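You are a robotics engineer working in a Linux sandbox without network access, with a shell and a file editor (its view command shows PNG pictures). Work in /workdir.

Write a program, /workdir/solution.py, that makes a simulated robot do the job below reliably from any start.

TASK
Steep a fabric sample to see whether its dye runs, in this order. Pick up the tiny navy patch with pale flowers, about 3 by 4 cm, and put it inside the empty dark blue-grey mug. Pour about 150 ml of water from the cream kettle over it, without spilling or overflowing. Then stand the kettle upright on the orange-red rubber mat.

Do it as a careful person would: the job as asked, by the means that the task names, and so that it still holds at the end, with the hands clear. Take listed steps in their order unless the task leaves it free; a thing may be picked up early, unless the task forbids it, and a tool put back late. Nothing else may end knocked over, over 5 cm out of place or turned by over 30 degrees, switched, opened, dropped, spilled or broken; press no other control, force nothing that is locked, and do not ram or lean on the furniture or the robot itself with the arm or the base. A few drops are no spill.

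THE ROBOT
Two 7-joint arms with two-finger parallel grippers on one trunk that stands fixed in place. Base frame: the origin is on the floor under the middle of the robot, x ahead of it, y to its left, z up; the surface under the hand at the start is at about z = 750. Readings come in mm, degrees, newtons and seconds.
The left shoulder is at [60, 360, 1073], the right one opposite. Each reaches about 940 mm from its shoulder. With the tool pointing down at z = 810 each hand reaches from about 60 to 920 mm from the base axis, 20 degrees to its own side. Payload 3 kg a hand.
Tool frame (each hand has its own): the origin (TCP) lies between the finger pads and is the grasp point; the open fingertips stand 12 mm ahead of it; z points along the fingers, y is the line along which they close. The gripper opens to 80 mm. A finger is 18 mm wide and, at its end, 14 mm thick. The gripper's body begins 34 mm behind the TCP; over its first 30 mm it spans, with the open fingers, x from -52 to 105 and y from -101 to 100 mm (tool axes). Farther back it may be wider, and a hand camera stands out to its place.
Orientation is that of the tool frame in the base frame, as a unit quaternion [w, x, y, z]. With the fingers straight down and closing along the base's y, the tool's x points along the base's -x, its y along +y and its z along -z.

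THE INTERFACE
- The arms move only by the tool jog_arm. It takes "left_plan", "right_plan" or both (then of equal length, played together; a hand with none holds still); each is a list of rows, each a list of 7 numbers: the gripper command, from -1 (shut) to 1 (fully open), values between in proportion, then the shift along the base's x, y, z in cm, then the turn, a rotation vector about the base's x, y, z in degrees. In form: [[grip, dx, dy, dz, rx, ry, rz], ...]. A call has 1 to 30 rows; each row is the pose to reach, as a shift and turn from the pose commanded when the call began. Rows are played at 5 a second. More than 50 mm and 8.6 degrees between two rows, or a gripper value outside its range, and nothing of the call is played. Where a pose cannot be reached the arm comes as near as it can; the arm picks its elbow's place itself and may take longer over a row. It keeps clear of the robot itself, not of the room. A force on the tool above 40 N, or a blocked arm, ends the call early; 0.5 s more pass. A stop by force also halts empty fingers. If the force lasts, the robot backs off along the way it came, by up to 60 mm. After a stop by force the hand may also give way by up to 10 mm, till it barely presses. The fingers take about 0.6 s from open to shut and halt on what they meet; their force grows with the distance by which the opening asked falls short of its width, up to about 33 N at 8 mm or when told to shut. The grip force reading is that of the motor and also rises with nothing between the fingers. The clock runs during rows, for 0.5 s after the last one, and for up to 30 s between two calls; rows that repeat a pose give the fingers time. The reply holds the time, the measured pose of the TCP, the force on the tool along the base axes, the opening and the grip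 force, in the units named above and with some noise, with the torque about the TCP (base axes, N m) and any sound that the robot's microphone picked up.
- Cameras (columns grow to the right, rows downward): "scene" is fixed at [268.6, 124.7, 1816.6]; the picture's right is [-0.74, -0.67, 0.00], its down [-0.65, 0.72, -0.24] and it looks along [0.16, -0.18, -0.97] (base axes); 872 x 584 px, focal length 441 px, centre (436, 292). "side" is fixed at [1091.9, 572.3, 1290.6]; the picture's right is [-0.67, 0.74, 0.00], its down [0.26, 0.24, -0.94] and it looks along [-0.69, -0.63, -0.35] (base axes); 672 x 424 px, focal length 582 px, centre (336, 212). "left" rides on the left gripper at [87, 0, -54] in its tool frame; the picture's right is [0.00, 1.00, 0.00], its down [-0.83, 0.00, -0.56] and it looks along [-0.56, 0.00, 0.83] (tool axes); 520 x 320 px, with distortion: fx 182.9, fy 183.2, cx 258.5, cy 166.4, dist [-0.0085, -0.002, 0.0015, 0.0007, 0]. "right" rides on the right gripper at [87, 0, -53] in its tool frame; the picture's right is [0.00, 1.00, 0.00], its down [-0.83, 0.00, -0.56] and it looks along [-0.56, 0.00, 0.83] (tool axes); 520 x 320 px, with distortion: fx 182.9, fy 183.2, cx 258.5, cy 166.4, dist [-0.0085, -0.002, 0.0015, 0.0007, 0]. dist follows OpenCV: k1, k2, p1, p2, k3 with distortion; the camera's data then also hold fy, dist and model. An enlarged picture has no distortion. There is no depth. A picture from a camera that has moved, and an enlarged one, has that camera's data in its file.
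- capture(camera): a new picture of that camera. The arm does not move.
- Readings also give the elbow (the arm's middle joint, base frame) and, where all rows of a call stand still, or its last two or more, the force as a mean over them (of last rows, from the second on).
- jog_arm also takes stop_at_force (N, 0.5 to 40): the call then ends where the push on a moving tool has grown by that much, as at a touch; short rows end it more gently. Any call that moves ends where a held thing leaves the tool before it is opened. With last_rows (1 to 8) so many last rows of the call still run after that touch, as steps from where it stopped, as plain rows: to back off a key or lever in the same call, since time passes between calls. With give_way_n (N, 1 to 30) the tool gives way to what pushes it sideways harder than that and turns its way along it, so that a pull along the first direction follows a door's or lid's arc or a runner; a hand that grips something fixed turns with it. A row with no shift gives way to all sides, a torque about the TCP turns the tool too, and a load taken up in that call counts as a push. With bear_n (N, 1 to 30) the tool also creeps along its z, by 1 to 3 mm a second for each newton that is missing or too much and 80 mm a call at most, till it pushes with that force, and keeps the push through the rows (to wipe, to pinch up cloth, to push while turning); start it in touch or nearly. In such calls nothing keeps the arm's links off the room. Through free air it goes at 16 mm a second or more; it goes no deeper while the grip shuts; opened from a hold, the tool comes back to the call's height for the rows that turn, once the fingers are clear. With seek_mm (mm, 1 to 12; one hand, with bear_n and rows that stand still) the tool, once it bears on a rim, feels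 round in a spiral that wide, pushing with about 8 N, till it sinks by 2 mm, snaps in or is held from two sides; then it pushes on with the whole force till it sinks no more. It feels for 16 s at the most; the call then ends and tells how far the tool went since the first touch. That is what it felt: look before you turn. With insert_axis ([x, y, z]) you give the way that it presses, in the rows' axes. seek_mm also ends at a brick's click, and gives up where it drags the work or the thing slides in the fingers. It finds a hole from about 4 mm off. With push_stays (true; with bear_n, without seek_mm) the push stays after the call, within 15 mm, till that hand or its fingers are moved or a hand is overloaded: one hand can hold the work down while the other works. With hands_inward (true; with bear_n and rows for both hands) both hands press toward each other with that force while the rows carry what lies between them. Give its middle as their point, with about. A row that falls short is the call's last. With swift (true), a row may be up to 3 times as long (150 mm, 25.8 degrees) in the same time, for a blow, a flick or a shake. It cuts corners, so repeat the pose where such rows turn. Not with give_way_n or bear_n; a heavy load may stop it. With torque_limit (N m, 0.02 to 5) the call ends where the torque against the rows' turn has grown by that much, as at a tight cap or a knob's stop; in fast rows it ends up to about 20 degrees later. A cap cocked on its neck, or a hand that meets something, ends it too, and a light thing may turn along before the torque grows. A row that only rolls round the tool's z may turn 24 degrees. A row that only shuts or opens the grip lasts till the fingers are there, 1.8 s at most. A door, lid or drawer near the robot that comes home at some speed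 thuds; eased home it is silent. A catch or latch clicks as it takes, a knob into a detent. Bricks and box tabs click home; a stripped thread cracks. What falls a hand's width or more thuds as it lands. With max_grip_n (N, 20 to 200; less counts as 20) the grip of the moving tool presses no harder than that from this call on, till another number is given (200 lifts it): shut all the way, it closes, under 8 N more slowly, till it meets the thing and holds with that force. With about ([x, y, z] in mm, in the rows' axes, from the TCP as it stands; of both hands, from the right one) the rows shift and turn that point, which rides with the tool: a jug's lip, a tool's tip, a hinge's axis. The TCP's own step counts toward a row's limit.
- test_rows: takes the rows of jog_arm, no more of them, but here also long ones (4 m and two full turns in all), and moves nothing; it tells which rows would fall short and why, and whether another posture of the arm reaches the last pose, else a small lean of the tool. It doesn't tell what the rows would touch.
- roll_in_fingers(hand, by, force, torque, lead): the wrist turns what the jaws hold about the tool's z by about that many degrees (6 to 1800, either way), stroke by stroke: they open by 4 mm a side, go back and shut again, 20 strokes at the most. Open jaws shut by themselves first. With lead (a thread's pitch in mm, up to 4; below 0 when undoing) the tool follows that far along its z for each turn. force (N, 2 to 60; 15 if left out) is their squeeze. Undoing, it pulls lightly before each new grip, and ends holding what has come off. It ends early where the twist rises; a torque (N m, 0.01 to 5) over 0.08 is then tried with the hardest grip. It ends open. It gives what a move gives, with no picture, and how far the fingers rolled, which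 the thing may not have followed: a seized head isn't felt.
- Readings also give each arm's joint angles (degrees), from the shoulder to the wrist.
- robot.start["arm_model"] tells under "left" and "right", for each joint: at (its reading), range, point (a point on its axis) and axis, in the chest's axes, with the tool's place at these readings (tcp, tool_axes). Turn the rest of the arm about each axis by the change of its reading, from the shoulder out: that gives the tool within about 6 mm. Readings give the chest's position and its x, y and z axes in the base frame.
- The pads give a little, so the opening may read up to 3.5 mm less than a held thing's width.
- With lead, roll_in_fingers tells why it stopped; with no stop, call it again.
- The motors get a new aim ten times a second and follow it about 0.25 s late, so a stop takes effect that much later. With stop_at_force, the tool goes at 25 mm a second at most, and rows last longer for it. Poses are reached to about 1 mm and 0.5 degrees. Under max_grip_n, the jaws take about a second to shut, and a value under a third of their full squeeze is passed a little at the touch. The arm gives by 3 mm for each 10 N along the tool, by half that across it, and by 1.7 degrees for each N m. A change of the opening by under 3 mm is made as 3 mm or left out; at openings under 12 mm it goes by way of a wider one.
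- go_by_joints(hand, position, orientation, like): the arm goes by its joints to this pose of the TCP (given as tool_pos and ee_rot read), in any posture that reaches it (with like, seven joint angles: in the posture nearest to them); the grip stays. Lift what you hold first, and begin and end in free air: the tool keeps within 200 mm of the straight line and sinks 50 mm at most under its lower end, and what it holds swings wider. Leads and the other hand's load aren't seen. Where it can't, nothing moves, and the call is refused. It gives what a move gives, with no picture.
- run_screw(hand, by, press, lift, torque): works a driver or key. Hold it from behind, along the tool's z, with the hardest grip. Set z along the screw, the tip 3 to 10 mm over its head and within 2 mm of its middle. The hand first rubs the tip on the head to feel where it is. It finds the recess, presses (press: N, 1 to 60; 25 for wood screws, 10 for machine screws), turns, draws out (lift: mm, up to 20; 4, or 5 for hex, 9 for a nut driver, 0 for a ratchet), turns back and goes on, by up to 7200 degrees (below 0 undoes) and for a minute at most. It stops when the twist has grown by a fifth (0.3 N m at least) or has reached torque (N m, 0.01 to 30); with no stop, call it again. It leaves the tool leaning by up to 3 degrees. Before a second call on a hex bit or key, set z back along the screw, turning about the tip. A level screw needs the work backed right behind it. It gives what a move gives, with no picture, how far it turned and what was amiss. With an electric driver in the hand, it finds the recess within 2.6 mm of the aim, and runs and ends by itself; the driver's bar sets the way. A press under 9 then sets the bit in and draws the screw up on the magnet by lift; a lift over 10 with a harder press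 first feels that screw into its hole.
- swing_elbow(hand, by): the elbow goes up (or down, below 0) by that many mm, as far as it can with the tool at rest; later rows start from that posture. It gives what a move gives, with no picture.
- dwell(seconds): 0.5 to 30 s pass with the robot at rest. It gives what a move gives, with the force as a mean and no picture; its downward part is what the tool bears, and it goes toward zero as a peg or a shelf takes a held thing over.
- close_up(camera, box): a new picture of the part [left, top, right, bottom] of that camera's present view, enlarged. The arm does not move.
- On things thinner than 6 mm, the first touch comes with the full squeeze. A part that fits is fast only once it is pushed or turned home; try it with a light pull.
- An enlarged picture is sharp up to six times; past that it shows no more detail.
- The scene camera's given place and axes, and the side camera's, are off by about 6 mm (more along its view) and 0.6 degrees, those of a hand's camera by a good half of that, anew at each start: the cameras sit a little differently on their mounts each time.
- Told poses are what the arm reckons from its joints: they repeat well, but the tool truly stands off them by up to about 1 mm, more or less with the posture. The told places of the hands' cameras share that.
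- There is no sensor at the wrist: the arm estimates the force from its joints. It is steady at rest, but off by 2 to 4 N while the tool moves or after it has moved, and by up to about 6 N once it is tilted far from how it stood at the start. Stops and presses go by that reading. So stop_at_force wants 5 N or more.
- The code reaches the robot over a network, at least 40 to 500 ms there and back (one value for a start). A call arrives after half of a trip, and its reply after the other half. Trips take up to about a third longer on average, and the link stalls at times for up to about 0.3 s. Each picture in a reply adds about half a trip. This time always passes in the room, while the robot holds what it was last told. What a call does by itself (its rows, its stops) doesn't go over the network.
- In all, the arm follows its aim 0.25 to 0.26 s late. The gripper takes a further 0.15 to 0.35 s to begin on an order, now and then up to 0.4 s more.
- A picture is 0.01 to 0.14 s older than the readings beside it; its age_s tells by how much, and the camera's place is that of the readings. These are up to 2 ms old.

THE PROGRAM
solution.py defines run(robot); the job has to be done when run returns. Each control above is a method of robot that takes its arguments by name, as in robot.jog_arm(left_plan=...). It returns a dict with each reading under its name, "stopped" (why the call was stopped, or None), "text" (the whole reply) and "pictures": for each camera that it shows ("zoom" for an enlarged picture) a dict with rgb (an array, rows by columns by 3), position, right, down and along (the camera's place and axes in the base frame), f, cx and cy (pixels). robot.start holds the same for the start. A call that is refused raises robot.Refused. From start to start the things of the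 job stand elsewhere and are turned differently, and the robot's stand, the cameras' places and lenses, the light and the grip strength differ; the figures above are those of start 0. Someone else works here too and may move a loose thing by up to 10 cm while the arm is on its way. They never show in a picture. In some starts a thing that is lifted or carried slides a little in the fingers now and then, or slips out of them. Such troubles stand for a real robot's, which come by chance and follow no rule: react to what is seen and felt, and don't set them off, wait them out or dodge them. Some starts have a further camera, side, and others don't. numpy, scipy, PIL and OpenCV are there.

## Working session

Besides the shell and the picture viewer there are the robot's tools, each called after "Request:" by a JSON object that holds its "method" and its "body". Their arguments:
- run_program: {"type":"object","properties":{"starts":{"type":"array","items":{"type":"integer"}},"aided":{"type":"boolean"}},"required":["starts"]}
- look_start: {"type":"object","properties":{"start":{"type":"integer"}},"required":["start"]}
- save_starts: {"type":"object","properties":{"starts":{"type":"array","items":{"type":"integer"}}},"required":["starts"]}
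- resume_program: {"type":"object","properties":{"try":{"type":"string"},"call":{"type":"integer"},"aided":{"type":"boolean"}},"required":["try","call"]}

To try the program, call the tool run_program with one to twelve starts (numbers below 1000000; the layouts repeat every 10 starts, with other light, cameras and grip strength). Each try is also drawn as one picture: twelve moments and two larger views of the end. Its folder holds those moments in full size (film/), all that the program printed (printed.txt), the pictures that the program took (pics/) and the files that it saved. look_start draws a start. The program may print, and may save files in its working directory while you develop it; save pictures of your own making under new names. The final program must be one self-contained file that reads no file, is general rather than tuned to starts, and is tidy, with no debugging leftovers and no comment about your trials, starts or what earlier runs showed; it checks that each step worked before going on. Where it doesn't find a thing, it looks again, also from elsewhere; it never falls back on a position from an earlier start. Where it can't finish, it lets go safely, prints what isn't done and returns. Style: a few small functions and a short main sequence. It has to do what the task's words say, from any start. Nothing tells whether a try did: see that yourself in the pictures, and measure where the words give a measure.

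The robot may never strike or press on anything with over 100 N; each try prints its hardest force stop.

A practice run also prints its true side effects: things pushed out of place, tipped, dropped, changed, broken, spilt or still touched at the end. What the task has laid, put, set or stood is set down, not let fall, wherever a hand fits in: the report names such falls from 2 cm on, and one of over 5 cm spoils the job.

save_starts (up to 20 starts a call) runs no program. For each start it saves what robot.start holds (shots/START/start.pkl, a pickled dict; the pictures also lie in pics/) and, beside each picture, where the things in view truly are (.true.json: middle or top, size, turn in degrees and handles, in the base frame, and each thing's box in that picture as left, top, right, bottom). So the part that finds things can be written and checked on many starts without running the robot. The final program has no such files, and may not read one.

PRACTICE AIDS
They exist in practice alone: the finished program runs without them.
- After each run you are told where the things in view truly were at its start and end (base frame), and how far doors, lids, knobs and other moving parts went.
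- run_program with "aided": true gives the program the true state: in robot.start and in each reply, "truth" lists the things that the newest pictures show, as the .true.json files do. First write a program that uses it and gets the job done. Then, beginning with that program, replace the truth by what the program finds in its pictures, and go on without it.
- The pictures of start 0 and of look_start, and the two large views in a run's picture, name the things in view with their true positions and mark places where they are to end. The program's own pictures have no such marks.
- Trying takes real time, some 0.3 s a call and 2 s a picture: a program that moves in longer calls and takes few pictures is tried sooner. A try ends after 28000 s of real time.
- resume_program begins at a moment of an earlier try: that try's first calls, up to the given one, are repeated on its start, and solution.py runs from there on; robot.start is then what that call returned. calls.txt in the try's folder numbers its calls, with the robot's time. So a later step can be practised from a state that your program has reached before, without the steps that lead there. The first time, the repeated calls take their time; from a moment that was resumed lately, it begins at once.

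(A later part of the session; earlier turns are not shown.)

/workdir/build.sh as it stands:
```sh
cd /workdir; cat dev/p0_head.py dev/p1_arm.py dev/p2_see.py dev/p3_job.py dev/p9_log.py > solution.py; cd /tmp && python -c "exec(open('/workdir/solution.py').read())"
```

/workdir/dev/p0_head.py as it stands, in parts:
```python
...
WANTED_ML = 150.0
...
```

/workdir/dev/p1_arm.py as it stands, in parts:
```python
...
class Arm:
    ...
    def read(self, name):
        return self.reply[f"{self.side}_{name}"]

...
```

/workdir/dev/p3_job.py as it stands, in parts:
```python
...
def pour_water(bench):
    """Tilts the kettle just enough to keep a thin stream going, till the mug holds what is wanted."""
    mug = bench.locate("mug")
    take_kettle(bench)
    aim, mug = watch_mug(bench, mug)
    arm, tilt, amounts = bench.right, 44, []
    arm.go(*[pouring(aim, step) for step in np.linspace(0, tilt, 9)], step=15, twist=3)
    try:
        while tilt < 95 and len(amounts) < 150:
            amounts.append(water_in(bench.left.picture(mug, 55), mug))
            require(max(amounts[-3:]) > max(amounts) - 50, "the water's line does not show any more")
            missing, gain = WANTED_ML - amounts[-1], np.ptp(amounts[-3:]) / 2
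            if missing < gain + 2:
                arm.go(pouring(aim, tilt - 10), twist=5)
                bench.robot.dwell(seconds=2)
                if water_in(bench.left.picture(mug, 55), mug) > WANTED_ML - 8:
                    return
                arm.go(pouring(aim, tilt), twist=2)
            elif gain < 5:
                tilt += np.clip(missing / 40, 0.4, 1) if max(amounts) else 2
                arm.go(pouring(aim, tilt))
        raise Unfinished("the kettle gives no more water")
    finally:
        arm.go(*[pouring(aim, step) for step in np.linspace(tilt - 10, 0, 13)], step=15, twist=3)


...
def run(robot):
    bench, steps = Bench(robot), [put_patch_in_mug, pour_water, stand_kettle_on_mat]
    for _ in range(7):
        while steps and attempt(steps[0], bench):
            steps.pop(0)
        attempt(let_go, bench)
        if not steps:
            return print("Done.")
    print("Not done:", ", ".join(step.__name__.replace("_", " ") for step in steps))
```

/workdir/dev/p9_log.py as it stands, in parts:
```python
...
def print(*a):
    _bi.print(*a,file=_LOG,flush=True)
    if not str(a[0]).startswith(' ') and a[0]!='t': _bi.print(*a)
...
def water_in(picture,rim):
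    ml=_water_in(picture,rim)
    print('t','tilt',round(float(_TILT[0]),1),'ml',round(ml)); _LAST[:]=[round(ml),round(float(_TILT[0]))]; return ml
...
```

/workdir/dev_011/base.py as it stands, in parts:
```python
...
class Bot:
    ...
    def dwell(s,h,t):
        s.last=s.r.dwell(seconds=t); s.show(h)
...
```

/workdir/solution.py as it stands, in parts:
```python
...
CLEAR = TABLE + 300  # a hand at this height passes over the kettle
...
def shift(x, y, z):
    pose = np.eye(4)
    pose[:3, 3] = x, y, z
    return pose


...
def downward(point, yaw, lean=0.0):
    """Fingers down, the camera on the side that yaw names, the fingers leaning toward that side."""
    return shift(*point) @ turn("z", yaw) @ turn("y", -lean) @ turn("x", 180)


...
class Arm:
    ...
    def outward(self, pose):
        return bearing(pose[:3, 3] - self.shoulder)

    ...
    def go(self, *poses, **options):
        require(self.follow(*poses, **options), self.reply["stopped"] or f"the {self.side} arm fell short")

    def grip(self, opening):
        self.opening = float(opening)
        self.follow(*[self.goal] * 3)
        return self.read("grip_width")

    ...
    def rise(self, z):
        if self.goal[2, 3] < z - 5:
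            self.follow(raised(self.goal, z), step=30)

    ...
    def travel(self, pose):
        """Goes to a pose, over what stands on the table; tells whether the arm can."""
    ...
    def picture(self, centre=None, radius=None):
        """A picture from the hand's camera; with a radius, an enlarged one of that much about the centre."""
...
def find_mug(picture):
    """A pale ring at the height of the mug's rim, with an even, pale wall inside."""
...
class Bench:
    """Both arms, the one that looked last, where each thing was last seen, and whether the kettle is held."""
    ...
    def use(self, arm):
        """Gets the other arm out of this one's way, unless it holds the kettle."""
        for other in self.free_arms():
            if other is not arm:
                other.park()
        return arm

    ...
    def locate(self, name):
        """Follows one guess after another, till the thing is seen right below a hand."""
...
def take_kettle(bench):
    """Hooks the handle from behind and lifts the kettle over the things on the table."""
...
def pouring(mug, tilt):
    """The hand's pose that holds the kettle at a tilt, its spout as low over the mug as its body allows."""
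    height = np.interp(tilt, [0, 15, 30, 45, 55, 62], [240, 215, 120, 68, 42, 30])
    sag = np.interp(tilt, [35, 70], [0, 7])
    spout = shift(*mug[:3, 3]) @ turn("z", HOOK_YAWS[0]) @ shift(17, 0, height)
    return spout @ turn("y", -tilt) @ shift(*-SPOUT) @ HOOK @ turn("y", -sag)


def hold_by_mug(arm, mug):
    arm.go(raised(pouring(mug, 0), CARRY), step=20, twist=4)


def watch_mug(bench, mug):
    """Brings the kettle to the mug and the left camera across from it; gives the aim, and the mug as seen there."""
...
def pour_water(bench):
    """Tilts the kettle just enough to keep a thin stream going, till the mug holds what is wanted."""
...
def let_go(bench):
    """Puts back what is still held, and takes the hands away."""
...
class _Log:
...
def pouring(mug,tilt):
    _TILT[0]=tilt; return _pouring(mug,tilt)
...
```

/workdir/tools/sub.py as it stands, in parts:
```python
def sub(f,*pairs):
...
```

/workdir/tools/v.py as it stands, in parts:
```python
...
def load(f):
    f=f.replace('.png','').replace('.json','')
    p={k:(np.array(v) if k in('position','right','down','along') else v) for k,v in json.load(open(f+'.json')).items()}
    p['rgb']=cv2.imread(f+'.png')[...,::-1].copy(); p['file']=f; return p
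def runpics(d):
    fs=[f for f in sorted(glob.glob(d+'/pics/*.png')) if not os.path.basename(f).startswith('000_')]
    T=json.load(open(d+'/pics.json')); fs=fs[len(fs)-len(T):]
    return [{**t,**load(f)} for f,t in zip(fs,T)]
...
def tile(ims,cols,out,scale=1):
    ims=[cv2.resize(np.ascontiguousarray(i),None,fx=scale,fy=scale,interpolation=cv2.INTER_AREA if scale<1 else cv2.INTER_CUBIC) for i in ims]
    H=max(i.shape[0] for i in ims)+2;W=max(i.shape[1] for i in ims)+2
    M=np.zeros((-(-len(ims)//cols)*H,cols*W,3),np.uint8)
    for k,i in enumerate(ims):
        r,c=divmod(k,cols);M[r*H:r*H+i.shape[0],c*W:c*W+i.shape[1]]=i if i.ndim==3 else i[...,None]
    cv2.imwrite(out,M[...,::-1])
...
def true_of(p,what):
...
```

Request:
{"method": "run_program", "body": {"starts": [21,27], "aided": true}}

```text
start 21: the program ran to its end; ended at 2304 s after 1326 calls; force stops 0; side effects: kettle is still touched; picture: runs/018_start21/film.png
truly, at the start (base frame, mm): navy floral patch middle [519.0, -280.0, 753.0], its own corners [[530.0, -299.0, 752.0], [510.0, -298.0, 751.0], [507.0, -284.0, 754.0], [527.0, -298.0, 753.0]], 63% lying open; grey mug middle [787.0, -193.0, 801.0], turned -80.0 degrees; kettle middle [420.0, 191.0, 848.0], turned -105.0 degrees; iron rest top [370.0, -110.0, 756.0], turned -90.0 degrees; kettle lid middle [428.0, 218.0, 949.0], turned to -0.0 degrees (shut 0.0, open 82.0); kettle switch middle [320.0, 194.0, 772.0], turned to -0.0 degrees (shut 0.0, open 14.0); silicone iron rest middle [370.0, -110.0, 753.0], turned -90.0 degrees; blue mountain fabric middle [697.0, -277.0, 755.0], its own corners [[766.0, -351.0, 751.0], [661.0, -380.0, 751.0], [630.0, -204.0, 760.0], [768.0, -344.0, 760.0]], 28% lying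 open; orange floral fabric middle [644.0, -85.0, 765.0], its own corners [[707.0, -151.0, 761.0], [629.0, -163.0, 763.0], [605.0, -77.0, 764.0], [706.0, -150.0, 763.0]], 58% lying open; sheet of paper middle [644.0, -70.0, 750.0], its own corners [[778.0, 40.0, 750.0], [490.0, 11.0, 750.0], [509.0, -180.0, 750.0], [797.0, -151.0, 750.0]], 100% lying open; black pen middle [756.0, 84.0, 821.0], turned -146.0 degrees
truly, at the end (base frame, mm): navy floral patch middle [519.0, -280.0, 753.0], its own corners [[530.0, -299.0, 752.0], [510.0, -298.0, 751.0], [507.0, -284.0, 754.0], [527.0, -298.0, 753.0]], 63% lying open; grey mug middle [787.0, -193.0, 801.0], turned -80.0 degrees; kettle middle [751.0, -302.0, 992.0], turned -106.0 degrees; iron rest top [370.0, -110.0, 756.0], turned -90.0 degrees; kettle lid middle [758.0, -273.0, 1093.0], turned to -0.0 degrees (shut 0.0, open 82.0); kettle switch middle [652.0, -301.0, 916.0], turned to 0.0 degrees (shut 0.0, open 14.0); glue brush middle [794.0, 69.0, 828.0], turned -146.0 degrees; black pen middle [767.0, 65.0, 814.0], turned -146.0 degrees; grey brush pen middle [789.0, 60.0, 816.0], turned -146.0 degrees; black pen middle [756.0, 84.0, 821.0], turned -146.0 degrees; glue brush middle [764.0, 91.0, 828.0], turned -148.0 degrees; red floral fabric middle [682.0, -90.0, 761.0], its own corners [[743.0, -161.0, 763.0], [648.0, -180.0, 759.0], [617.0, -15.0, 766.0], [743.0, -156.0, 765.0]], 56% lying open; orange floral fabric middle [644.0, -85.0, 765.0], its own corners [[707.0, -151.0, 761.0], [629.0, -163.0, 763.0], [605.0, -77.0, 764.0], [706.0, -150.0, 763.0]], 58% lying open; pen cup middle [783.0, 86.0, 820.0], turned -160.0 degrees; green felt pen middle [806.0, 72.0, 817.0], turned -146.0 degrees; crimson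 fabric middle [684.0, -86.0, 755.0], its own corners [[612.0, 1.0, 751.0], [637.0, -176.0, 751.0], [640.0, -183.0, 758.0], [616.0, -6.0, 759.0]], 30% lying open
truly, parts that move: kettle lid turns from 0 (shut) to 82 (open) degrees: -0 at the start, -0 to -0 on the way, -0 at the end; kettle switch turns from 0 (shut) to 14 (open) degrees: -0 at the start, -0 to -0 on the way, 0 at the end
weigh a0 [2.066, 1.798, -13.634, -0.695, 0.538, 0.325] [0.58, 0.6, 0.59, 0.08, 0.06, 0.07]
weigh b0 [1.768, 1.551, -13.344, -0.702, 0.499, 0.279] [0.55, 0.52, 0.61, 0.08, 0.06, 0.08]
settled 43 70
weigh 45 [2.054, 1.304, -12.956, -0.617, 0.505, 0.32] [0.63, 0.54, 0.59, 0.08, 0.05, 0.08]
settled 87 71
weigh 95 [2.231, 1.479, -11.97, -0.674, 0.495, 0.34] [0.58, 0.65, 0.61, 0.08, 0.06, 0.08]
settled 146 73
weigh 150 [2.431, 1.679, -11.119, -0.624, 0.52, 0.336] [0.61, 0.5, 0.55, 0.08, 0.06, 0.07]
settled 198 76
weigh 205 [2.734, 1.769, -10.903, -0.556, 0.479, 0.392] [0.53, 0.56, 0.61, 0.08, 0.05, 0.08]

start 27: the program ran to its end; ended at 2347 s after 1327 calls; force stops 0; side effects: kettle is still touched; picture: runs/018_start27/film.png
truly, at the start (base frame, mm): navy floral patch middle [520.0, -180.0, 753.0], its own corners [[530.0, -199.0, 752.0], [510.0, -198.0, 751.0], [507.0, -184.0, 754.0], [527.0, -198.0, 753.0]], 63% lying open; grey mug middle [787.0, -93.0, 801.0], turned -80.0 degrees; kettle middle [426.0, 308.0, 848.0], turned -114.0 degrees; iron rest top [370.0, -10.0, 756.0], turned -90.0 degrees; kettle lid middle [438.0, 333.0, 949.0], turned to -0.0 degrees (shut 0.0, open 82.0); glue brush middle [764.0, 191.0, 828.0], turned -148.0 degrees; black pen middle [756.0, 184.0, 821.0], turned -146.0 degrees; thick grey marker middle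 [772.0, 199.0, 818.0], turned -146.0 degrees; white fabric pen middle [783.0, 213.0, 818.0], turned -146.0 degrees; black pen middle [767.0, 165.0, 814.0], turned -146.0 degrees; pen cup middle [783.0, 186.0, 820.0], turned -160.0 degrees; grey marker middle [789.0, 191.0, 819.0], turned -146.0 degrees; glue brush middle [794.0, 169.0, 828.0], turned -146.0 degrees; white fineliner middle [794.0, 209.0, 813.0], turned -147.0 degrees; grey brush pen middle [789.0, 160.0, 816.0], turned -146.0 degrees; black pen middle [809.0, 193.0, 815.0], turned -146.0 degrees
truly, at the end (base frame, mm): navy floral patch middle [520.0, -180.0, 753.0], its own corners [[530.0, -199.0, 752.0], [510.0, -198.0, 751.0], [507.0, -184.0, 754.0], [527.0, -198.0, 753.0]], 63% lying open; grey mug middle [787.0, -93.0, 801.0], turned -80.0 degrees; kettle middle [752.0, -203.0, 992.0], turned -106.0 degrees; iron rest top [370.0, -10.0, 756.0], turned -90.0 degrees; kettle lid middle [760.0, -173.0, 1092.0], turned to -0.0 degrees (shut 0.0, open 82.0); kettle switch middle [653.0, -202.0, 916.0], turned to 0.0 degrees (shut 0.0, open 14.0); glue brush middle [794.0, 169.0, 828.0], turned -146.0 degrees; black pen middle [767.0, 165.0, 814.0], turned -146.0 degrees; grey brush pen middle [789.0, 160.0, 816.0], turned -146.0 degrees; black pen middle [756.0, 184.0, 821.0], turned -146.0 degrees; glue brush middle [764.0, 191.0, 828.0], turned -148.0 degrees; red floral fabric middle [682.0, 10.0, 761.0], its own corners [[743.0, -61.0, 763.0], [648.0, -80.0, 759.0], [617.0, 85.0, 766.0], [743.0, -56.0, 765.0]], 56% lying open; orange floral fabric middle [644.0, 15.0, 765.0], its own corners [[707.0, -51.0, 761.0], [629.0, -63.0, 763.0], [605.0, 23.0, 764.0], [706.0, -50.0, 763.0]], 58%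 lying open; pen cup middle [783.0, 186.0, 820.0], turned -160.0 degrees; green felt pen middle [806.0, 172.0, 817.0], turned -146.0 degrees; crimson fabric middle [684.0, 14.0, 755.0], its own corners [[612.0, 101.0, 751.0], [637.0, -76.0, 751.0], [640.0, -83.0, 758.0], [616.0, 94.0, 759.0]], 30% lying open
truly, parts that move: kettle lid turns from 0 (shut) to 82 (open) degrees: -0 at the start, -0 to -0 on the way, -0 at the end; kettle switch turns from 0 (shut) to 14 (open) degrees: -0 at the start, -0 to -0 on the way, 0 at the end
weigh a0 [1.543, -1.589, -11.232, -1.424, 0.611, 0.295] [0.64, 0.71, 0.65, 0.08, 0.05, 0.09]
weigh b0 [1.485, -1.896, -11.055, -1.47, 0.637, 0.259] [0.6, 0.61, 0.65, 0.08, 0.05, 0.08]
settled 39 66
weigh 45 [1.492, -2.116, -10.247, -1.491, 0.62, 0.214] [0.63, 0.72, 0.75, 0.09, 0.06, 0.08]
settled 95 68
weigh 95 [1.268, -1.946, -9.482, -1.464, 0.649, 0.19] [0.62, 0.63, 0.67, 0.09, 0.05, 0.09]
settled 147 70
weigh 150 [1.68, -2.229, -9.251, -1.396, 0.628, 0.3] [0.62, 0.66, 0.68, 0.07, 0.05, 0.09]
settled 203 72
weigh 205 [1.806, -2.494, -8.545, -1.365, 0.64, 0.323] [0.73, 0.68, 0.54, 0.07, 0.05, 0.1]
```

```bash
cd /workdir; python - <<'EOF'
import numpy as np,re
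for s in (21,27):
    d=f'runs/018_start{s}/'
    for t in ('a0','b0',45,95,150,205):
        w=np.load(d+f'w{t}.npy'); z=w[:,2]-w[:,2].mean()
        print(s,t,np.round(w[:,2].reshape(4,-1).mean(1),2),'ac',[round(float(np.mean(z[k:]*z[:-k])/z.var()),2) for k in (1,2,5)])
    L=[l for l in open(d+'log.txt') if ' weigh r ' in l]
    for l in L[5::161]: print(l[:110].strip())
EOF
cat > /tmp/a.py <<'EOF'
exec(open('/workdir/tools/v.py').read())
P=runpics('/workdir/runs/018_start27'); Z=[p for p in P if 'zoom' in p['file']]
last=[a for a,b in zip(Z,Z[1:]+[None]) if b is None or b['call']-a['call']>50]
tile([p['rgb'][:,100:420] for p in [Z[0]]+last],5,'view/a.png'); print([round(water_in(p,true_of(p,'mug'))) for p in last])
EOF
python /tmp/a.py
```

```text
21 a0 [-13.7  -13.6  -13.68 -13.55] ac [-0.0, 0.05, -0.01]
21 b0 [-13.6  -13.29 -13.28 -13.22] ac [0.03, 0.01, -0.11]
21 45 [-13.12 -13.15 -12.76 -12.79] ac [0.09, 0.12, 0.15]
21 95 [-12.23 -12.07 -11.83 -11.76] ac [0.22, 0.16, 0.06]
21 150 [-11.13 -11.18 -10.97 -11.21] ac [0.03, 0.14, -0.0]
21 205 [-10.76 -10.77 -10.99 -11.1 ] ac [-0.02, 0.19, -0.05]
32 65.7 weigh r [731, -369, 1043] F [2, 2, -15] w 0.0 q [-66, 53, 62, 100, 53, 64, 57]
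197 429.4 weigh r [731, -370, 1044] F [2, 2, -14] w 0.0 q [-65, 52, 61, 100, 53, 64, 58]
404 816.9 weigh r [731, -369, 1044] F [2, 2, -13] w 0.0 q [-62, 49, 56, 100, 58, 67, 55]
654 1226.8 weigh r [731, -369, 1045] F [2, 1, -13] w 0.0 q [-61, 47, 54, 100, 59, 68, 55]
909 1611.1 weigh r [731, -369, 1045] F [2, 1, -11] w 0.0 q [-53, 41, 44, 99, 67, 74, 52]
1171 1996.4 weigh r [731, -369, 1045] F [2, 2, -11] w 0.0 q [-48, 38, 36, 99, 71, 78, 51]
27 a0 [-11.45 -11.07 -11.29 -11.12] ac [0.28, 0.1, -0.08]
27 b0 [-10.99 -11.18 -10.96 -11.08] ac [0.09, 0.07, 0.03]
27 45 [-10.6  -10.36 -10.28  -9.75] ac [0.25, 0.11, 0.16]
27 95 [-9.6  -9.27 -9.49 -9.56] ac [0.11, -0.01, 0.07]
27 150 [-8.96 -9.17 -9.4  -9.46] ac [0.36, 0.15, 0.1]
27 205 [-8.49 -8.57 -8.51 -8.61] ac [0.24, -0.11, 0.05]
46 89.8 weigh r [732, -270, 1044] F [2, -2, -12] w 0.0 q [-55, 46, 58, 105, 66, 59, 51]
211 459.7 weigh r [732, -269, 1044] F [1, -1, -11] w 0.0 q [-55, 46, 58, 105, 66, 59, 51]
420 861.5 weigh r [732, -270, 1044] F [1, -2, -10] w 0.0 q [-38, 34, 35, 104, 80, 72, 47]
666 1246.8 weigh r [732, -270, 1044] F [1, -2, -10] w 0.0 q [-33, 32, 28, 104, 84, 75, 47]
914 1634.7 weigh r [732, -270, 1045] F [2, -2, -10] w 0.0 q [-28, 31, 22, 104, 86, 78, 47]
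1172 2033.2 weigh r [732, -269, 1045] F [2, -2, -9] w 0.0 q [-22, 30, 15, 104, 89, 80, 46]
[151, 0, 72, 152]
```

View /workdir/view/a.png

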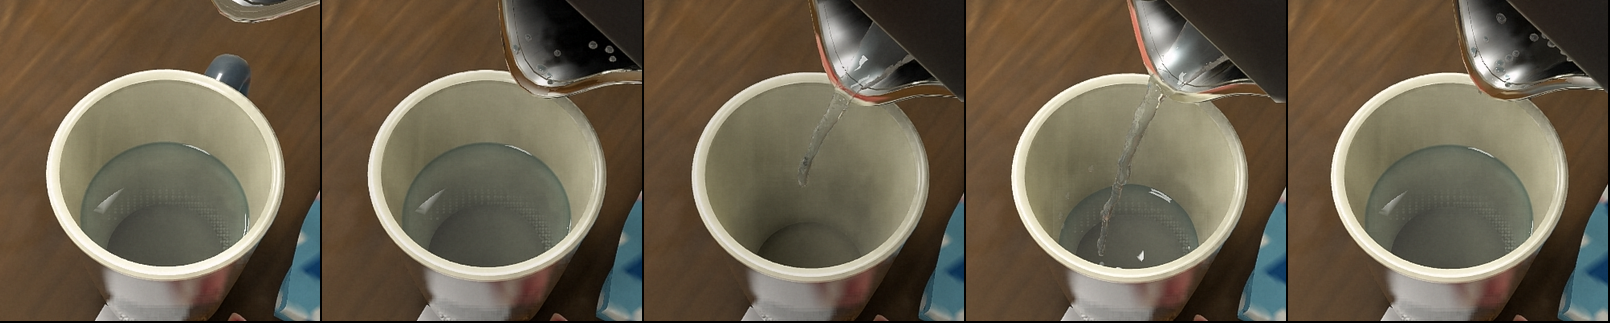

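```bash
cd /workdir; sh build.sh; cat >> solution.py <<'EOF'
def weigh(b,tag):
    mug=b.locate('mug'); arm=b.use(b.right); out=[]
    if b.eye is arm: print('level',round(water_in(arm.picture(mug,55),mug)))
    g=downward(mug[:3,3]+[0,0,-14],280+arm.outward(mug)); g=shift(*-37.5*g[:3,1]*np.sign(g[0,1]))@g
    arm.grip(30); arm.travel(shift(0,0,60)@g); arm.go(g,step=10)
    def F(): return np.mean([b.robot.dwell(seconds=0.7)['right_wrist_force'][2] for _ in range(3)])
    for k in range(8):
        arm.grip(0); arm.go(shift(0,0,8)@g,step=4); b.robot.dwell(seconds=1); a=F(); arm.grip(24); b.robot.dwell(seconds=1); out.append(F()-a); arm.go(g,step=4)
    arm.rise(CLEAR); print('weigh',tag,np.round(out,2).tolist(),round(np.mean(out),3))
def run(robot):
    b=Bench(_Log(robot)); weigh(b,'empty'); pour_water(b); print('settled',*_LAST); let_go(b); weigh(b,'full')
EOF
python -c "exec(open('solution.py').read())"
```

```text
(no output)
```

Request:
{"method": "run_program", "body": {"starts": [21,26], "aided": true}}

```text
start 21: the program ran to its end; ended at 416 s after 322 calls; force stops 0; side effects: none; picture: runs/019_start21/film.png
truly, at the start (base frame, mm): navy floral patch middle [519.0, -280.0, 753.0], its own corners [[530.0, -299.0, 752.0], [510.0, -298.0, 751.0], [507.0, -284.0, 754.0], [527.0, -298.0, 753.0]], 63% lying open; grey mug middle [787.0, -193.0, 801.0], turned -80.0 degrees; kettle middle [420.0, 191.0, 848.0], turned -105.0 degrees; iron rest top [370.0, -110.0, 756.0], turned -90.0 degrees; kettle lid middle [428.0, 218.0, 949.0], turned to -0.0 degrees (shut 0.0, open 82.0); kettle switch middle [320.0, 194.0, 772.0], turned to -0.0 degrees (shut 0.0, open 14.0); silicone iron rest middle [370.0, -110.0, 753.0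], turned -90.0 degrees; blue mountain fabric middle [697.0, -277.0, 755.0], its own corners [[766.0, -351.0, 751.0], [661.0, -380.0, 751.0], [630.0, -204.0, 760.0], [768.0, -344.0, 760.0]], 28% lying open; orange floral fabric middle [644.0, -85.0, 765.0], its own corners [[707.0, -151.0, 761.0], [629.0, -163.0, 763.0], [605.0, -77.0, 764.0], [706.0, -150.0, 763.0]], 58% lying open; sheet of paper middle [644.0, -70.0, 750.0], its own corners [[778.0, 40.0, 750.0], [490.0, 11.0, 750.0], [509.0, -180.0, 750.0], [797.0, -151.0, 750.0]], 100% lying open; black pen middle [756.0, 84.0, 821.0], turned -146.0 degrees
truly, at the end (base frame, mm): navy floral patch middle [519.0, -280.0, 753.0], its own corners [[530.0, -299.0, 752.0], [510.0, -298.0, 751.0], [507.0, -284.0, 754.0], [527.0, -298.0, 753.0]], 63% lying open; grey mug middle [759.0, -203.0, 801.0], turned -92.0 degrees; kettle middle [421.0, 190.0, 848.0], turned -105.0 degrees; iron rest top [370.0, -110.0, 756.0], turned -90.0 degrees; blue mountain fabric middle [695.0, -278.0, 755.0], its own corners [[766.0, -351.0, 751.0], [662.0, -381.0, 751.0], [627.0, -206.0, 760.0], [768.0, -343.0, 760.0]], 29% lying open; red floral fabric middle [678.0, -90.0, 761.0], its own corners [[735.0, -164.0, 763.0], [640.0, -177.0, 759.0], [618.0, -12.0, 766.0], [736.0, -159.0, 764.0]], 56% lying open; orange floral fabric middle [642.0, -83.0, 765.0], its own corners [[701.0, -151.0, 761.0], [623.0, -160.0, 763.0], [602.0, -74.0, 765.0], [701.0, -150.0, 763.0]], 57% lying open; crimson fabric middle [680.0, -86.0, 755.0], its own corners [[613.0, 4.0, 751.0], [629.0, -174.0, 751.0], [632.0, -181.0, 759.0], [617.0, -2.0, 759.0]], 30% lying open; sheet of paper middle [641.0, -68.0, 750.0], its own corners [[782.0, 35.0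, 750.0], [492.0, 21.0, 750.0], [501.0, -170.0, 750.0], [791.0, -157.0, 750.0]], 100% lying open; glue brush middle [794.0, 69.0, 828.0], turned -146.0 degrees; grey brush pen middle [789.0, 60.0, 816.0], turned -146.0 degrees; black pen middle [767.0, 65.0, 814.0], turned -146.0 degrees; green felt pen middle [806.0, 72.0, 817.0], turned -146.0 degrees; black pen middle [756.0, 84.0, 821.0], turned -146.0 degrees; glue brush middle [764.0, 91.0, 828.0], turned -148.0 degrees; pen cup middle [783.0, 86.0, 820.0], turned -160.0 degrees
truly, parts that move: kettle lid turns from 0 (shut) to 82 (open) degrees: -0 at the start, -0 to -0 on the way, -0 at the end; kettle switch turns from 0 (shut) to 14 (open) degrees: -0 at the start, -0 to -0 on the way, 0 at the end
level 0
weigh empty [3.17, 3.17, 3.37, 2.77, 2.27, 1.8, 2.47, 3.0] 2.75
settled 159 74
level 157
weigh full [2.13, 3.67, 4.4, 3.53, 6.0, 4.73, 2.87, 1.6] 3.617

start 26: the program ran to its end; ended at 424 s after 306 calls; force stops 0; side effects: none; picture: runs/019_start26/film.png
truly, at the start (base frame, mm): navy floral patch middle [520.0, -180.0, 753.0], its own corners [[530.0, -199.0, 752.0], [510.0, -198.0, 751.0], [507.0, -183.0, 754.0], [527.0, -198.0, 753.0]], 63% lying open; grey mug middle [787.0, -93.0, 801.0], turned -80.0 degrees; kettle middle [432.0, 338.0, 848.0], turned -101.0 degrees; iron rest top [370.0, -10.0, 756.0], turned -90.0 degrees; kettle lid middle [438.0, 366.0, 949.0], turned to -0.0 degrees (shut 0.0, open 82.0); glue brush middle [764.0, 192.0, 828.0], turned -148.0 degrees; black pen middle [756.0, 184.0, 821.0], turned -146.0 degrees; kettle switch middle [333.0, 333.0, 772.0], turned to -0.0 degrees (shut 0.0, open 14.0); thick grey marker middle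 [772.0, 199.0, 818.0], turned -146.0 degrees; white fabric pen middle [783.0, 214.0, 818.0], turned -146.0 degrees; black pen middle [767.0, 165.0, 814.0], turned -146.0 degrees; pen cup middle [783.0, 186.0, 820.0], turned -160.0 degrees; grey marker middle [788.0, 191.0, 819.0], turned -146.0 degrees; glue brush middle [794.0, 169.0, 828.0], turned -146.0 degrees; white fineliner middle [794.0, 209.0, 813.0], turned -147.0 degrees; grey brush pen middle [789.0, 160.0, 816.0], turned -146.0 degrees
truly, at the end (base frame, mm): navy floral patch middle [520.0, -180.0, 753.0], its own corners [[530.0, -199.0, 752.0], [510.0, -198.0, 751.0], [507.0, -183.0, 754.0], [527.0, -198.0, 753.0]], 63% lying open; grey mug middle [772.0, -109.0, 801.0], turned -86.0 degrees; kettle middle [431.0, 343.0, 848.0], turned -102.0 degrees; iron rest top [370.0, -10.0, 756.0], turned -90.0 degrees; blue mountain fabric middle [697.0, -177.0, 755.0], its own corners [[766.0, -251.0, 751.0], [661.0, -279.0, 751.0], [630.0, -104.0, 760.0], [768.0, -244.0, 760.0]], 28% lying open; kettle lid middle [438.0, 371.0, 949.0], turned to -0.0 degrees (shut 0.0, open 82.0); red floral fabric middle [682.0, 10.0, 761.0], its own corners [[743.0, -60.0, 763.0], [648.0, -79.0, 759.0], [617.0, 85.0, 766.0], [743.0, -56.0, 764.0]], 56% lying open; orange floral fabric middle [644.0, 15.0, 765.0], its own corners [[707.0, -50.0, 761.0], [629.0, -63.0, 763.0], [605.0, 23.0, 764.0], [706.0, -50.0, 763.0]], 58% lying open; crimson fabric middle [684.0, 14.0, 755.0], its own corners [[612.0, 101.0, 751.0], [637.0, -76.0, 751.0], [641.0, -83.0, 758.0], [616.0, 95.0, 759.0]], 30% lying open; sheet of paper middle [644.0, 30.0, 750.0], its own corners [[779.0, 140.0, 750.0], [490.0, 112.0, 750.0], [509.0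, -80.0, 750.0], [797.0, -51.0, 750.0]], 100% lying open; glue brush middle [794.0, 169.0, 828.0], turned -146.0 degrees; grey brush pen middle [789.0, 160.0, 816.0], turned -146.0 degrees; black pen middle [767.0, 165.0, 814.0], turned -146.0 degrees; coral floral patch middle [929.0, 25.0, 759.0], its own corners [[974.0, -14.0, 752.0], [892.0, 2.0, 751.0], [890.0, 3.0, 753.0], [975.0, -13.0, 753.0]], 57% lying open; green felt pen middle [806.0, 172.0, 817.0], turned -146.0 degrees; black pen middle [756.0, 184.0, 821.0], turned -146.0 degrees
truly, parts that move: kettle lid turns from 0 (shut) to 82 (open) degrees: -0 at the start, -0 to -0 on the way, -0 at the end; kettle switch turns from 0 (shut) to 14 (open) degrees: -0 at the start, -0 to -0 on the way, 0 at the end
level 0
weigh empty [3.6, 2.1, 2.67, 2.17, -2.17, 2.57, 0.83, 3.07] 1.854
settled 146 70
level 141
weigh full [3.37, 3.57, 3.57, 4.7, 3.23, 3.83, 4.0, 2.7] 3.621
```

```bash
cd /workdir; sh build.sh; cat >> solution.py <<'EOF'
BESIDE=0
def run(robot):
    b=Bench(_Log(robot)); mug=b.locate('mug'); take_kettle(b); aim,mug=watch_mug(b,mug); arm=b.right; out=[]
    off=shift(0,-95,0)@aim
    at=lambda t: off if t<=BESIDE else aim
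    arm.go(*[pouring(at(1),s) for s in np.linspace(0,68,14)],step=15,twist=3)
    for t in range(69,92):
        if t==BESIDE+1:
            arm.go(pouring(off,t-9)); b.robot.dwell(seconds=2); arm.go(pouring(aim,t-9),step=5); arm.go(pouring(aim,t-1),twist=1)
        arm.go(pouring(at(t),t)); b.robot.dwell(seconds=12)
        ml=np.mean([water_in(b.left.picture(mug,55),mug) for _ in range(2)]); out.append((t,round(ml)))
        if ml>235: break
    print(out); arm.go(*[pouring(aim,s) for s in np.linspace(t-10,0,13)],step=15,twist=3); let_go(b)
EOF
python -c "exec(open('solution.py').read())"
```

```text
(no output)
```

Request:
{"method": "run_program", "body": {"starts": [27], "aided": true}}

```text
start 27: the program ran to its end; ended at 427 s after 140 calls; force stops 0; side effects: spilled 9 ml or g; spilled 19 ml, which were soaked up; something was spilt; picture: runs/020_start27/film.png
truly, at the start (base frame, mm): navy floral patch middle [520.0, -180.0, 753.0], its own corners [[530.0, -199.0, 752.0], [510.0, -198.0, 751.0], [507.0, -184.0, 754.0], [527.0, -198.0, 753.0]], 63% lying open; grey mug middle [787.0, -93.0, 801.0], turned -80.0 degrees; kettle middle [426.0, 308.0, 848.0], turned -114.0 degrees; iron rest top [370.0, -10.0, 756.0], turned -90.0 degrees; kettle lid middle [438.0, 333.0, 949.0], turned to -0.0 degrees (shut 0.0, open 82.0); glue brush middle [764.0, 191.0, 828.0], turned -148.0 degrees; black pen middle [756.0, 184.0, 821.0], turned -146.0 degrees; thick grey marker middle [772.0, 199.0, 818.0], turned -146.0 degrees; white fabric pen middle [783.0, 213.0, 818.0], turned -146.0 degrees; black pen middle [767.0, 165.0, 814.0], turned -146.0 degrees; pen cup middle [783.0, 186.0, 820.0], turned -160.0 degrees; grey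 marker middle [789.0, 191.0, 819.0], turned -146.0 degrees; glue brush middle [794.0, 169.0, 828.0], turned -146.0 degrees; white fineliner middle [794.0, 209.0, 813.0], turned -147.0 degrees; grey brush pen middle [789.0, 160.0, 816.0], turned -146.0 degrees; black pen middle [809.0, 193.0, 815.0], turned -146.0 degrees
truly, at the end (base frame, mm): navy floral patch middle [520.0, -180.0, 753.0], its own corners [[530.0, -199.0, 752.0], [510.0, -198.0, 751.0], [507.0, -184.0, 754.0], [527.0, -198.0, 753.0]], 63% lying open; grey mug middle [787.0, -93.0, 801.0], turned -80.0 degrees; kettle middle [448.0, 306.0, 848.0], turned -83.0 degrees; iron rest top [370.0, -10.0, 756.0], turned -90.0 degrees; kettle lid middle [445.0, 334.0, 949.0], turned to -0.0 degrees (shut 0.0, open 82.0)
truly, parts that move: kettle lid turns from 0 (shut) to 82 (open) degrees: -0 at the start, -0 to -0 on the way, -0 at the end; kettle switch turns from 0 (shut) to 14 (open) degrees: -0 at the start, -0 to -0 on the way, 0 at the end
[(69, 0), (70, 0), (71, 0), (72, 0), (73, 0), (74, 15), (75, 37), (76, 61), (77, 101), (78, 121), (79, 141), (80, 152), (81, 192), (82, 205), (83, 227), (84, 232), (85, 235), (86, 0), (87, 0), (88, 0), (89, 236)]
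```

```bash
cd /workdir; sh build.sh; cat >> solution.py <<'EOF'
FIRST=False
def run(robot):
    b=Bench(_Log(robot)); arm=b.right
    if FIRST: pour_water(b); print('settled',*_LAST); mug=b.seen['mug']; b.robot.dwell(seconds=5); print([round(water_in(b.left.picture(m,55),m)) for m in [find_mug(b.left.picture())]*3])
    else: mug=b.locate('mug'); take_kettle(b); hold_by_mug(arm,mug)
    off=shift(-60,-110,0)@mug
    arm.go(*[pouring(off,s) for s in np.linspace(0,68,14)],step=15,twist=3)
    arm.go(*[pouring(off,s) for s in np.linspace(68,104,14)],step=15,twist=0.4); b.robot.dwell(seconds=20)
    arm.go(*[pouring(off,s) for s in np.linspace(104,0,20)],step=15,twist=3)
EOF
python -c "exec(open('solution.py').read())"
```

```text
(no output)
```

Request:
{"method": "run_program", "body": {"starts": [21,27], "aided": true}}

```text
start 21: the program ran to its end; ended at 142 s after 49 calls; force stops 0; side effects: spilled 265 ml or g; spilled 106 ml, which were soaked up; kettle is still touched; something was spilt; picture: runs/021_start21/film.png
truly, at the start (base frame, mm): navy floral patch middle [519.0, -280.0, 753.0], its own corners [[530.0, -299.0, 752.0], [510.0, -298.0, 751.0], [507.0, -284.0, 754.0], [527.0, -298.0, 753.0]], 63% lying open; grey mug middle [787.0, -193.0, 801.0], turned -80.0 degrees; kettle middle [420.0, 191.0, 848.0], turned -105.0 degrees; iron rest top [370.0, -110.0, 756.0], turned -90.0 degrees; kettle lid middle [428.0, 218.0, 949.0], turned to -0.0 degrees (shut 0.0, open 82.0); kettle switch middle [320.0, 194.0, 772.0], turned to -0.0 degrees (shut 0.0, open 14.0); silicone iron rest middle [370.0, -110.0, 753.0], turned -90.0 degrees; blue mountain fabric middle [697.0, -277.0, 755.0], its own corners [[766.0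, -351.0, 751.0], [661.0, -380.0, 751.0], [630.0, -204.0, 760.0], [768.0, -344.0, 760.0]], 28% lying open; orange floral fabric middle [644.0, -85.0, 765.0], its own corners [[707.0, -151.0, 761.0], [629.0, -163.0, 763.0], [605.0, -77.0, 764.0], [706.0, -150.0, 763.0]], 58% lying open; sheet of paper middle [644.0, -70.0, 750.0], its own corners [[778.0, 40.0, 750.0], [490.0, 11.0, 750.0], [509.0, -180.0, 750.0], [797.0, -151.0, 750.0]], 100% lying open; black pen middle [756.0, 84.0, 821.0], turned -146.0 degrees
truly, at the end (base frame, mm): navy floral patch middle [520.0, -280.0, 752.0], its own corners [[530.0, -299.0, 751.0], [510.0, -298.0, 751.0], [507.0, -284.0, 754.0], [527.0, -298.0, 752.0]], 63% lying open; grey mug middle [787.0, -193.0, 801.0], turned -80.0 degrees; kettle middle [691.0, -412.0, 993.0], turned -106.0 degrees; iron rest top [370.0, -110.0, 756.0], turned -90.0 degrees; kettle lid middle [698.0, -385.0, 1094.0], turned to -0.0 degrees (shut 0.0, open 82.0); kettle switch middle [592.0, -408.0, 917.0], turned to 0.0 degrees (shut 0.0, open 14.0); blue mountain fabric middle [697.0, -277.0, 754.0], its own corners [[766.0, -351.0, 751.0], [661.0, -380.0, 751.0], [630.0, -204.0, 759.0], [768.0, -344.0, 760.0]], 28% lying open
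truly, parts that move: kettle lid turns from 0 (shut) to 82 (open) degrees: -0 at the start, -0 to 0.2 on the way, -0 at the end; kettle switch turns from 0 (shut) to 14 (open) degrees: -0 at the start, -0 to -0 on the way, 0 at the end

start 27: the program ran to its end; ended at 143 s after 49 calls; force stops 0; side effects: spilled 327 ml or g; spilled 121 ml, which were soaked up; kettle is still touched; something was spilt; picture: runs/021_start27/film.png
truly, at the start (base frame, mm): navy floral patch middle [520.0, -180.0, 753.0], its own corners [[530.0, -199.0, 752.0], [510.0, -198.0, 751.0], [507.0, -184.0, 754.0], [527.0, -198.0, 753.0]], 63% lying open; grey mug middle [787.0, -93.0, 801.0], turned -80.0 degrees; kettle middle [426.0, 308.0, 848.0], turned -114.0 degrees; iron rest top [370.0, -10.0, 756.0], turned -90.0 degrees; kettle lid middle [438.0, 333.0, 949.0], turned to -0.0 degrees (shut 0.0, open 82.0); glue brush middle [764.0, 191.0, 828.0], turned -148.0 degrees; black pen middle [756.0, 184.0, 821.0], turned -146.0 degrees; thick grey marker middle [772.0, 199.0, 818.0], turned -146.0 degrees; white fabric pen middle [783.0, 213.0, 818.0], turned -146.0 degrees; black pen middle [767.0, 165.0, 814.0], turned -146.0 degrees; pen cup middle [783.0, 186.0, 820.0], turned -160.0 degrees; grey marker middle [789.0, 191.0, 819.0], turned -146.0 degrees; glue brush middle [794.0, 169.0, 828.0], turned -146.0 degrees; white fineliner middle [794.0, 209.0, 813.0], turned -147.0 degrees; grey brush pen middle [789.0, 160.0, 816.0], turned -146.0 degrees; black pen middle [809.0, 193.0, 815.0], turned -146.0 degrees
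truly, at the end (base frame, mm): navy floral patch middle [520.0, -180.0, 752.0], its own corners [[530.0, -199.0, 751.0], [510.0, -198.0, 751.0], [507.0, -184.0, 754.0], [527.0, -199.0, 752.0]], 63% lying open; grey mug middle [787.0, -93.0, 801.0], turned -80.0 degrees; kettle middle [691.0, -312.0, 993.0], turned -105.0 degrees; iron rest top [370.0, -10.0, 756.0], turned -90.0 degrees; kettle lid middle [698.0, -284.0, 1094.0], turned to -0.0 degrees (shut 0.0, open 82.0); kettle switch middle [592.0, -310.0, 917.0], turned to 0.0 degrees (shut 0.0, open 14.0); blue mountain fabric middle [697.0, -177.0, 754.0], its own corners [[766.0, -251.0, 751.0], [661.0, -280.0, 751.0], [630.0, -104.0, 759.0], [768.0, -244.0, 760.0]], 28% lying open
truly, parts that move: kettle lid turns from 0 (shut) to 82 (open) degrees: -0 at the start, -0 to 0.2 on the way, -0 at the end; kettle switch turns from 0 (shut) to 14 (open) degrees: -0 at the start, -0 to -0 on the way, 0 at the end
```

```bash
cd /workdir; sed -i 's/^FIRST=False/FIRST=True/' solution.py
```

```text
(no output)
```

Request:
{"method": "run_program", "body": {"starts": [21,27], "aided": true}}

```text
start 21: the program ran to its end; ended at 202 s after 124 calls; force stops 0; side effects: spilled 139 ml or g; spilled 79 ml, which were soaked up; kettle is still touched; something was spilt; picture: runs/022_start21/film.png
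truly, at the start (base frame, mm): navy floral patch middle [519.0, -280.0, 753.0], its own corners [[530.0, -299.0, 752.0], [510.0, -298.0, 751.0], [507.0, -284.0, 754.0], [527.0, -298.0, 753.0]], 63% lying open; grey mug middle [787.0, -193.0, 801.0], turned -80.0 degrees; kettle middle [420.0, 191.0, 848.0], turned -105.0 degrees; iron rest top [370.0, -110.0, 756.0], turned -90.0 degrees; kettle lid middle [428.0, 218.0, 949.0], turned to -0.0 degrees (shut 0.0, open 82.0); kettle switch middle [320.0, 194.0, 772.0], turned to -0.0 degrees (shut 0.0, open 14.0); silicone iron rest middle [370.0, -110.0, 753.0], turned -90.0 degrees; blue mountain fabric middle [697.0, -277.0, 755.0], its own corners [[766.0, -351.0, 751.0], [661.0, -380.0, 751.0], [630.0, -204.0, 760.0], [768.0, -344.0, 760.0]], 28% lying open; orange floral fabric middle [644.0, -85.0, 765.0], its own corners [[707.0, -151.0, 761.0], [629.0, -163.0, 763.0], [605.0, -77.0, 764.0], [706.0, -150.0, 763.0]], 58% lying open; sheet of paper middle [644.0, -70.0, 750.0], its own corners [[778.0, 40.0, 750.0], [490.0, 11.0, 750.0], [509.0, -180.0, 750.0], [797.0, -151.0, 750.0]], 100% lying open; black pen middle [756.0, 84.0, 821.0], turned -146.0 degrees
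truly, at the end (base frame, mm): navy floral patch middle [520.0, -280.0, 752.0], its own corners [[530.0, -299.0, 751.0], [510.0, -298.0, 751.0], [507.0, -284.0, 754.0], [527.0, -298.0, 752.0]], 63% lying open; grey mug middle [787.0, -193.0, 801.0], turned -80.0 degrees; kettle middle [691.0, -412.0, 993.0], turned -106.0 degrees; iron rest top [370.0, -110.0, 756.0], turned -90.0 degrees; kettle lid middle [699.0, -385.0, 1094.0], turned to -0.0 degrees (shut 0.0, open 82.0); kettle switch middle [592.0, -408.0, 917.0], turned to 0.0 degrees (shut 0.0, open 14.0); glue brush middle [794.0, 69.0, 828.0], turned -146.0 degrees; black pen middle [767.0, 65.0, 814.0], turned -146.0 degrees; grey brush pen middle [789.0, 60.0, 816.0], turned -146.0 degrees; black pen middle [756.0, 84.0, 821.0], turned -146.0 degrees; glue brush middle [764.0, 91.0, 828.0], turned -148.0 degrees; red floral fabric middle [682.0, -90.0, 760.0], its own corners [[742.0, -161.0, 763.0], [648.0, -180.0, 758.0], [617.0, -15.0, 766.0], [743.0, -156.0, 764.0]], 56% lying open; orange floral fabric middle [644.0, -85.0, 764.0], its own corners [[707.0, -151.0, 760.0], [629.0, -163.0, 762.0], [605.0, -77.0, 765.0], [706.0, -150.0, 762.0]], 59% lying open; pen cup middle [783.0, 86.0, 820.0], turned -160.0 degrees; green felt pen middle [806.0, 72.0, 817.0], turned -146.0 degrees; crimson fabric middle [684.0, -86.0, 754.0], its own corners [[612.0, 1.0, 751.0], [637.0, -176.0, 751.0], [640.0, -183.0, 758.0], [616.0, -6.0, 759.0]], 30% lying open
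truly, parts that move: kettle lid turns from 0 (shut) to 82 (open) degrees: -0 at the start, -0 to 0.2 on the way, -0 at the end; kettle switch turns from 0 (shut) to 14 (open) degrees: -0 at the start, -0 to -0 on the way, 0 at the end
settled 159 74
[154, 154, 154]

start 27: the program ran to its end; ended at 197 s after 113 calls; force stops 0; side effects: spilled 207 ml or g; spilled 93 ml, which were soaked up; kettle is still touched; something was spilt; picture: runs/022_start27/film.png
truly, at the start (base frame, mm): navy floral patch middle [520.0, -180.0, 753.0], its own corners [[530.0, -199.0, 752.0], [510.0, -198.0, 751.0], [507.0, -184.0, 754.0], [527.0, -198.0, 753.0]], 63% lying open; grey mug middle [787.0, -93.0, 801.0], turned -80.0 degrees; kettle middle [426.0, 308.0, 848.0], turned -114.0 degrees; iron rest top [370.0, -10.0, 756.0], turned -90.0 degrees; kettle lid middle [438.0, 333.0, 949.0], turned to -0.0 degrees (shut 0.0, open 82.0); glue brush middle [764.0, 191.0, 828.0], turned -148.0 degrees; black pen middle [756.0, 184.0, 821.0], turned -146.0 degrees; thick grey marker middle [772.0, 199.0, 818.0], turned -146.0 degrees; white fabric pen middle [783.0, 213.0, 818.0], turned -146.0 degrees; black pen middle [767.0, 165.0, 814.0], turned -146.0 degrees; pen cup middle [783.0, 186.0, 820.0], turned -160.0 degrees; grey marker middle [789.0, 191.0, 819.0], turned -146.0 degrees; glue brush middle [794.0, 169.0, 828.0], turned -146.0 degrees; white fineliner middle [794.0, 209.0, 813.0], turned -147.0 degrees; grey brush pen middle [789.0, 160.0, 816.0], turned -146.0 degrees; black pen middle [809.0, 193.0, 815.0], turned -146.0 degrees
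truly, at the end (base frame, mm): navy floral patch middle [520.0, -180.0, 752.0], its own corners [[530.0, -199.0, 751.0], [510.0, -198.0, 751.0], [507.0, -184.0, 754.0], [527.0, -198.0, 752.0]], 63% lying open; grey mug middle [787.0, -93.0, 801.0], turned -80.0 degrees; kettle middle [692.0, -311.0, 994.0], turned -106.0 degrees; iron rest top [370.0, -10.0, 756.0], turned -90.0 degrees; kettle lid middle [700.0, -284.0, 1095.0], turned to -0.0 degrees (shut 0.0, open 82.0); kettle switch middle [593.0, -307.0, 917.0], turned to 0.0 degrees (shut 0.0, open 14.0); glue brush middle [794.0, 169.0, 828.0], turned -146.0 degrees; black pen middle [767.0, 165.0, 814.0], turned -146.0 degrees; grey brush pen middle [789.0, 160.0, 816.0], turned -146.0 degrees; black pen middle [756.0, 184.0, 821.0], turned -146.0 degrees; glue brush middle [764.0, 191.0, 828.0], turned -148.0 degrees; red floral fabric middle [682.0, 10.0, 760.0], its own corners [[742.0, -61.0, 763.0], [648.0, -80.0, 758.0], [617.0, 85.0, 765.0], [743.0, -56.0, 764.0]], 56% lying open; pen cup middle [783.0, 186.0, 820.0], turned -160.0 degrees; orange floral fabric middle [644.0, 15.0, 764.0], its own corners [[707.0, -51.0, 760.0], [629.0, -63.0, 762.0], [605.0, 23.0, 765.0], [706.0, -50.0, 762.0]], 59% lying open; green felt pen middle [806.0, 172.0, 817.0], turned -146.0 degrees; crimson fabric middle [684.0, 14.0, 754.0], its own corners [[612.0, 101.0, 751.0], [637.0, -76.0, 751.0], [640.0, -83.0, 757.0], [616.0, 94.0, 759.0]], 30% lying open
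truly, parts that move: kettle lid turns from 0 (shut) to 82 (open) degrees: -0 at the start, -0 to 0.2 on the way, -0 at the end; kettle switch turns from 0 (shut) to 14 (open) degrees: -0 at the start, -0 to -0 on the way, 0 at the end
settled 147 71
[147, 147, 147]
```

```bash
cd /workdir; cat > /tmp/ed.py <<'EOF'
exec(open('/workdir/tools/sub.py').read())
sub('dev/p3_job.py',
('''                if water_in(bench.left.picture(mug, 55), mug) > WANTED_ML - 8:
                    return
''','''                settled = water_in(bench.left.picture(mug, 55), mug)
                if settled > WANTED_ML - 8:
                    print(f"The mug holds about {settled:.0f} ml.")
                    return
'''),
('''            return print("Done.")
''','''            print("Done.")
            return
'''))
EOF
python /tmp/ed.py; echo 'cd /workdir; cat dev/p0_head.py dev/p1_arm.py dev/p2_see.py dev/p3_job.py > solution.py; cd /tmp && python -c "exec(open(\"/workdir/solution.py\").read())"' > final.sh; sh final.sh; wc -l solution.py; awk 'length>120' solution.py; python - <<'EOF'
import ast,re
s=open('/workdir/solution.py').read(); t=ast.parse(s)
names=[n.name for n in ast.walk(t) if isinstance(n,(ast.FunctionDef,ast.ClassDef))]+[x.id for n in t.body if isinstance(n,ast.Assign) for y in n.targets for x in ast.walk(y) if isinstance(x,ast.Name)]+[a.asname or a.name for n in t.body if isinstance(n,(ast.Import,ast.ImportFrom)) for a in n.names]
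print('unused',[n for n in names if len(re.findall(r'\b'+n+r'\b',s))<2])
import builtins
defs=set(names)|set(dir(builtins))|{a.arg for n in ast.walk(t) if isinstance(n,ast.arguments) for a in n.args+[x for x in (n.vararg,n.kwarg) if x]}|{n.id for n in ast.walk(t) if isinstance(n,ast.Name) and isinstance(n.ctx,ast.Store)}|{n.name for n in ast.walk(t) if isinstance(n,ast.ExceptHandler)}
print('undefined',{n.id for n in ast.walk(t) if isinstance(n,ast.Name)}-defs)
EOF
```

```text
742 solution.py
unused ['run']
undefined {'twist'}
```

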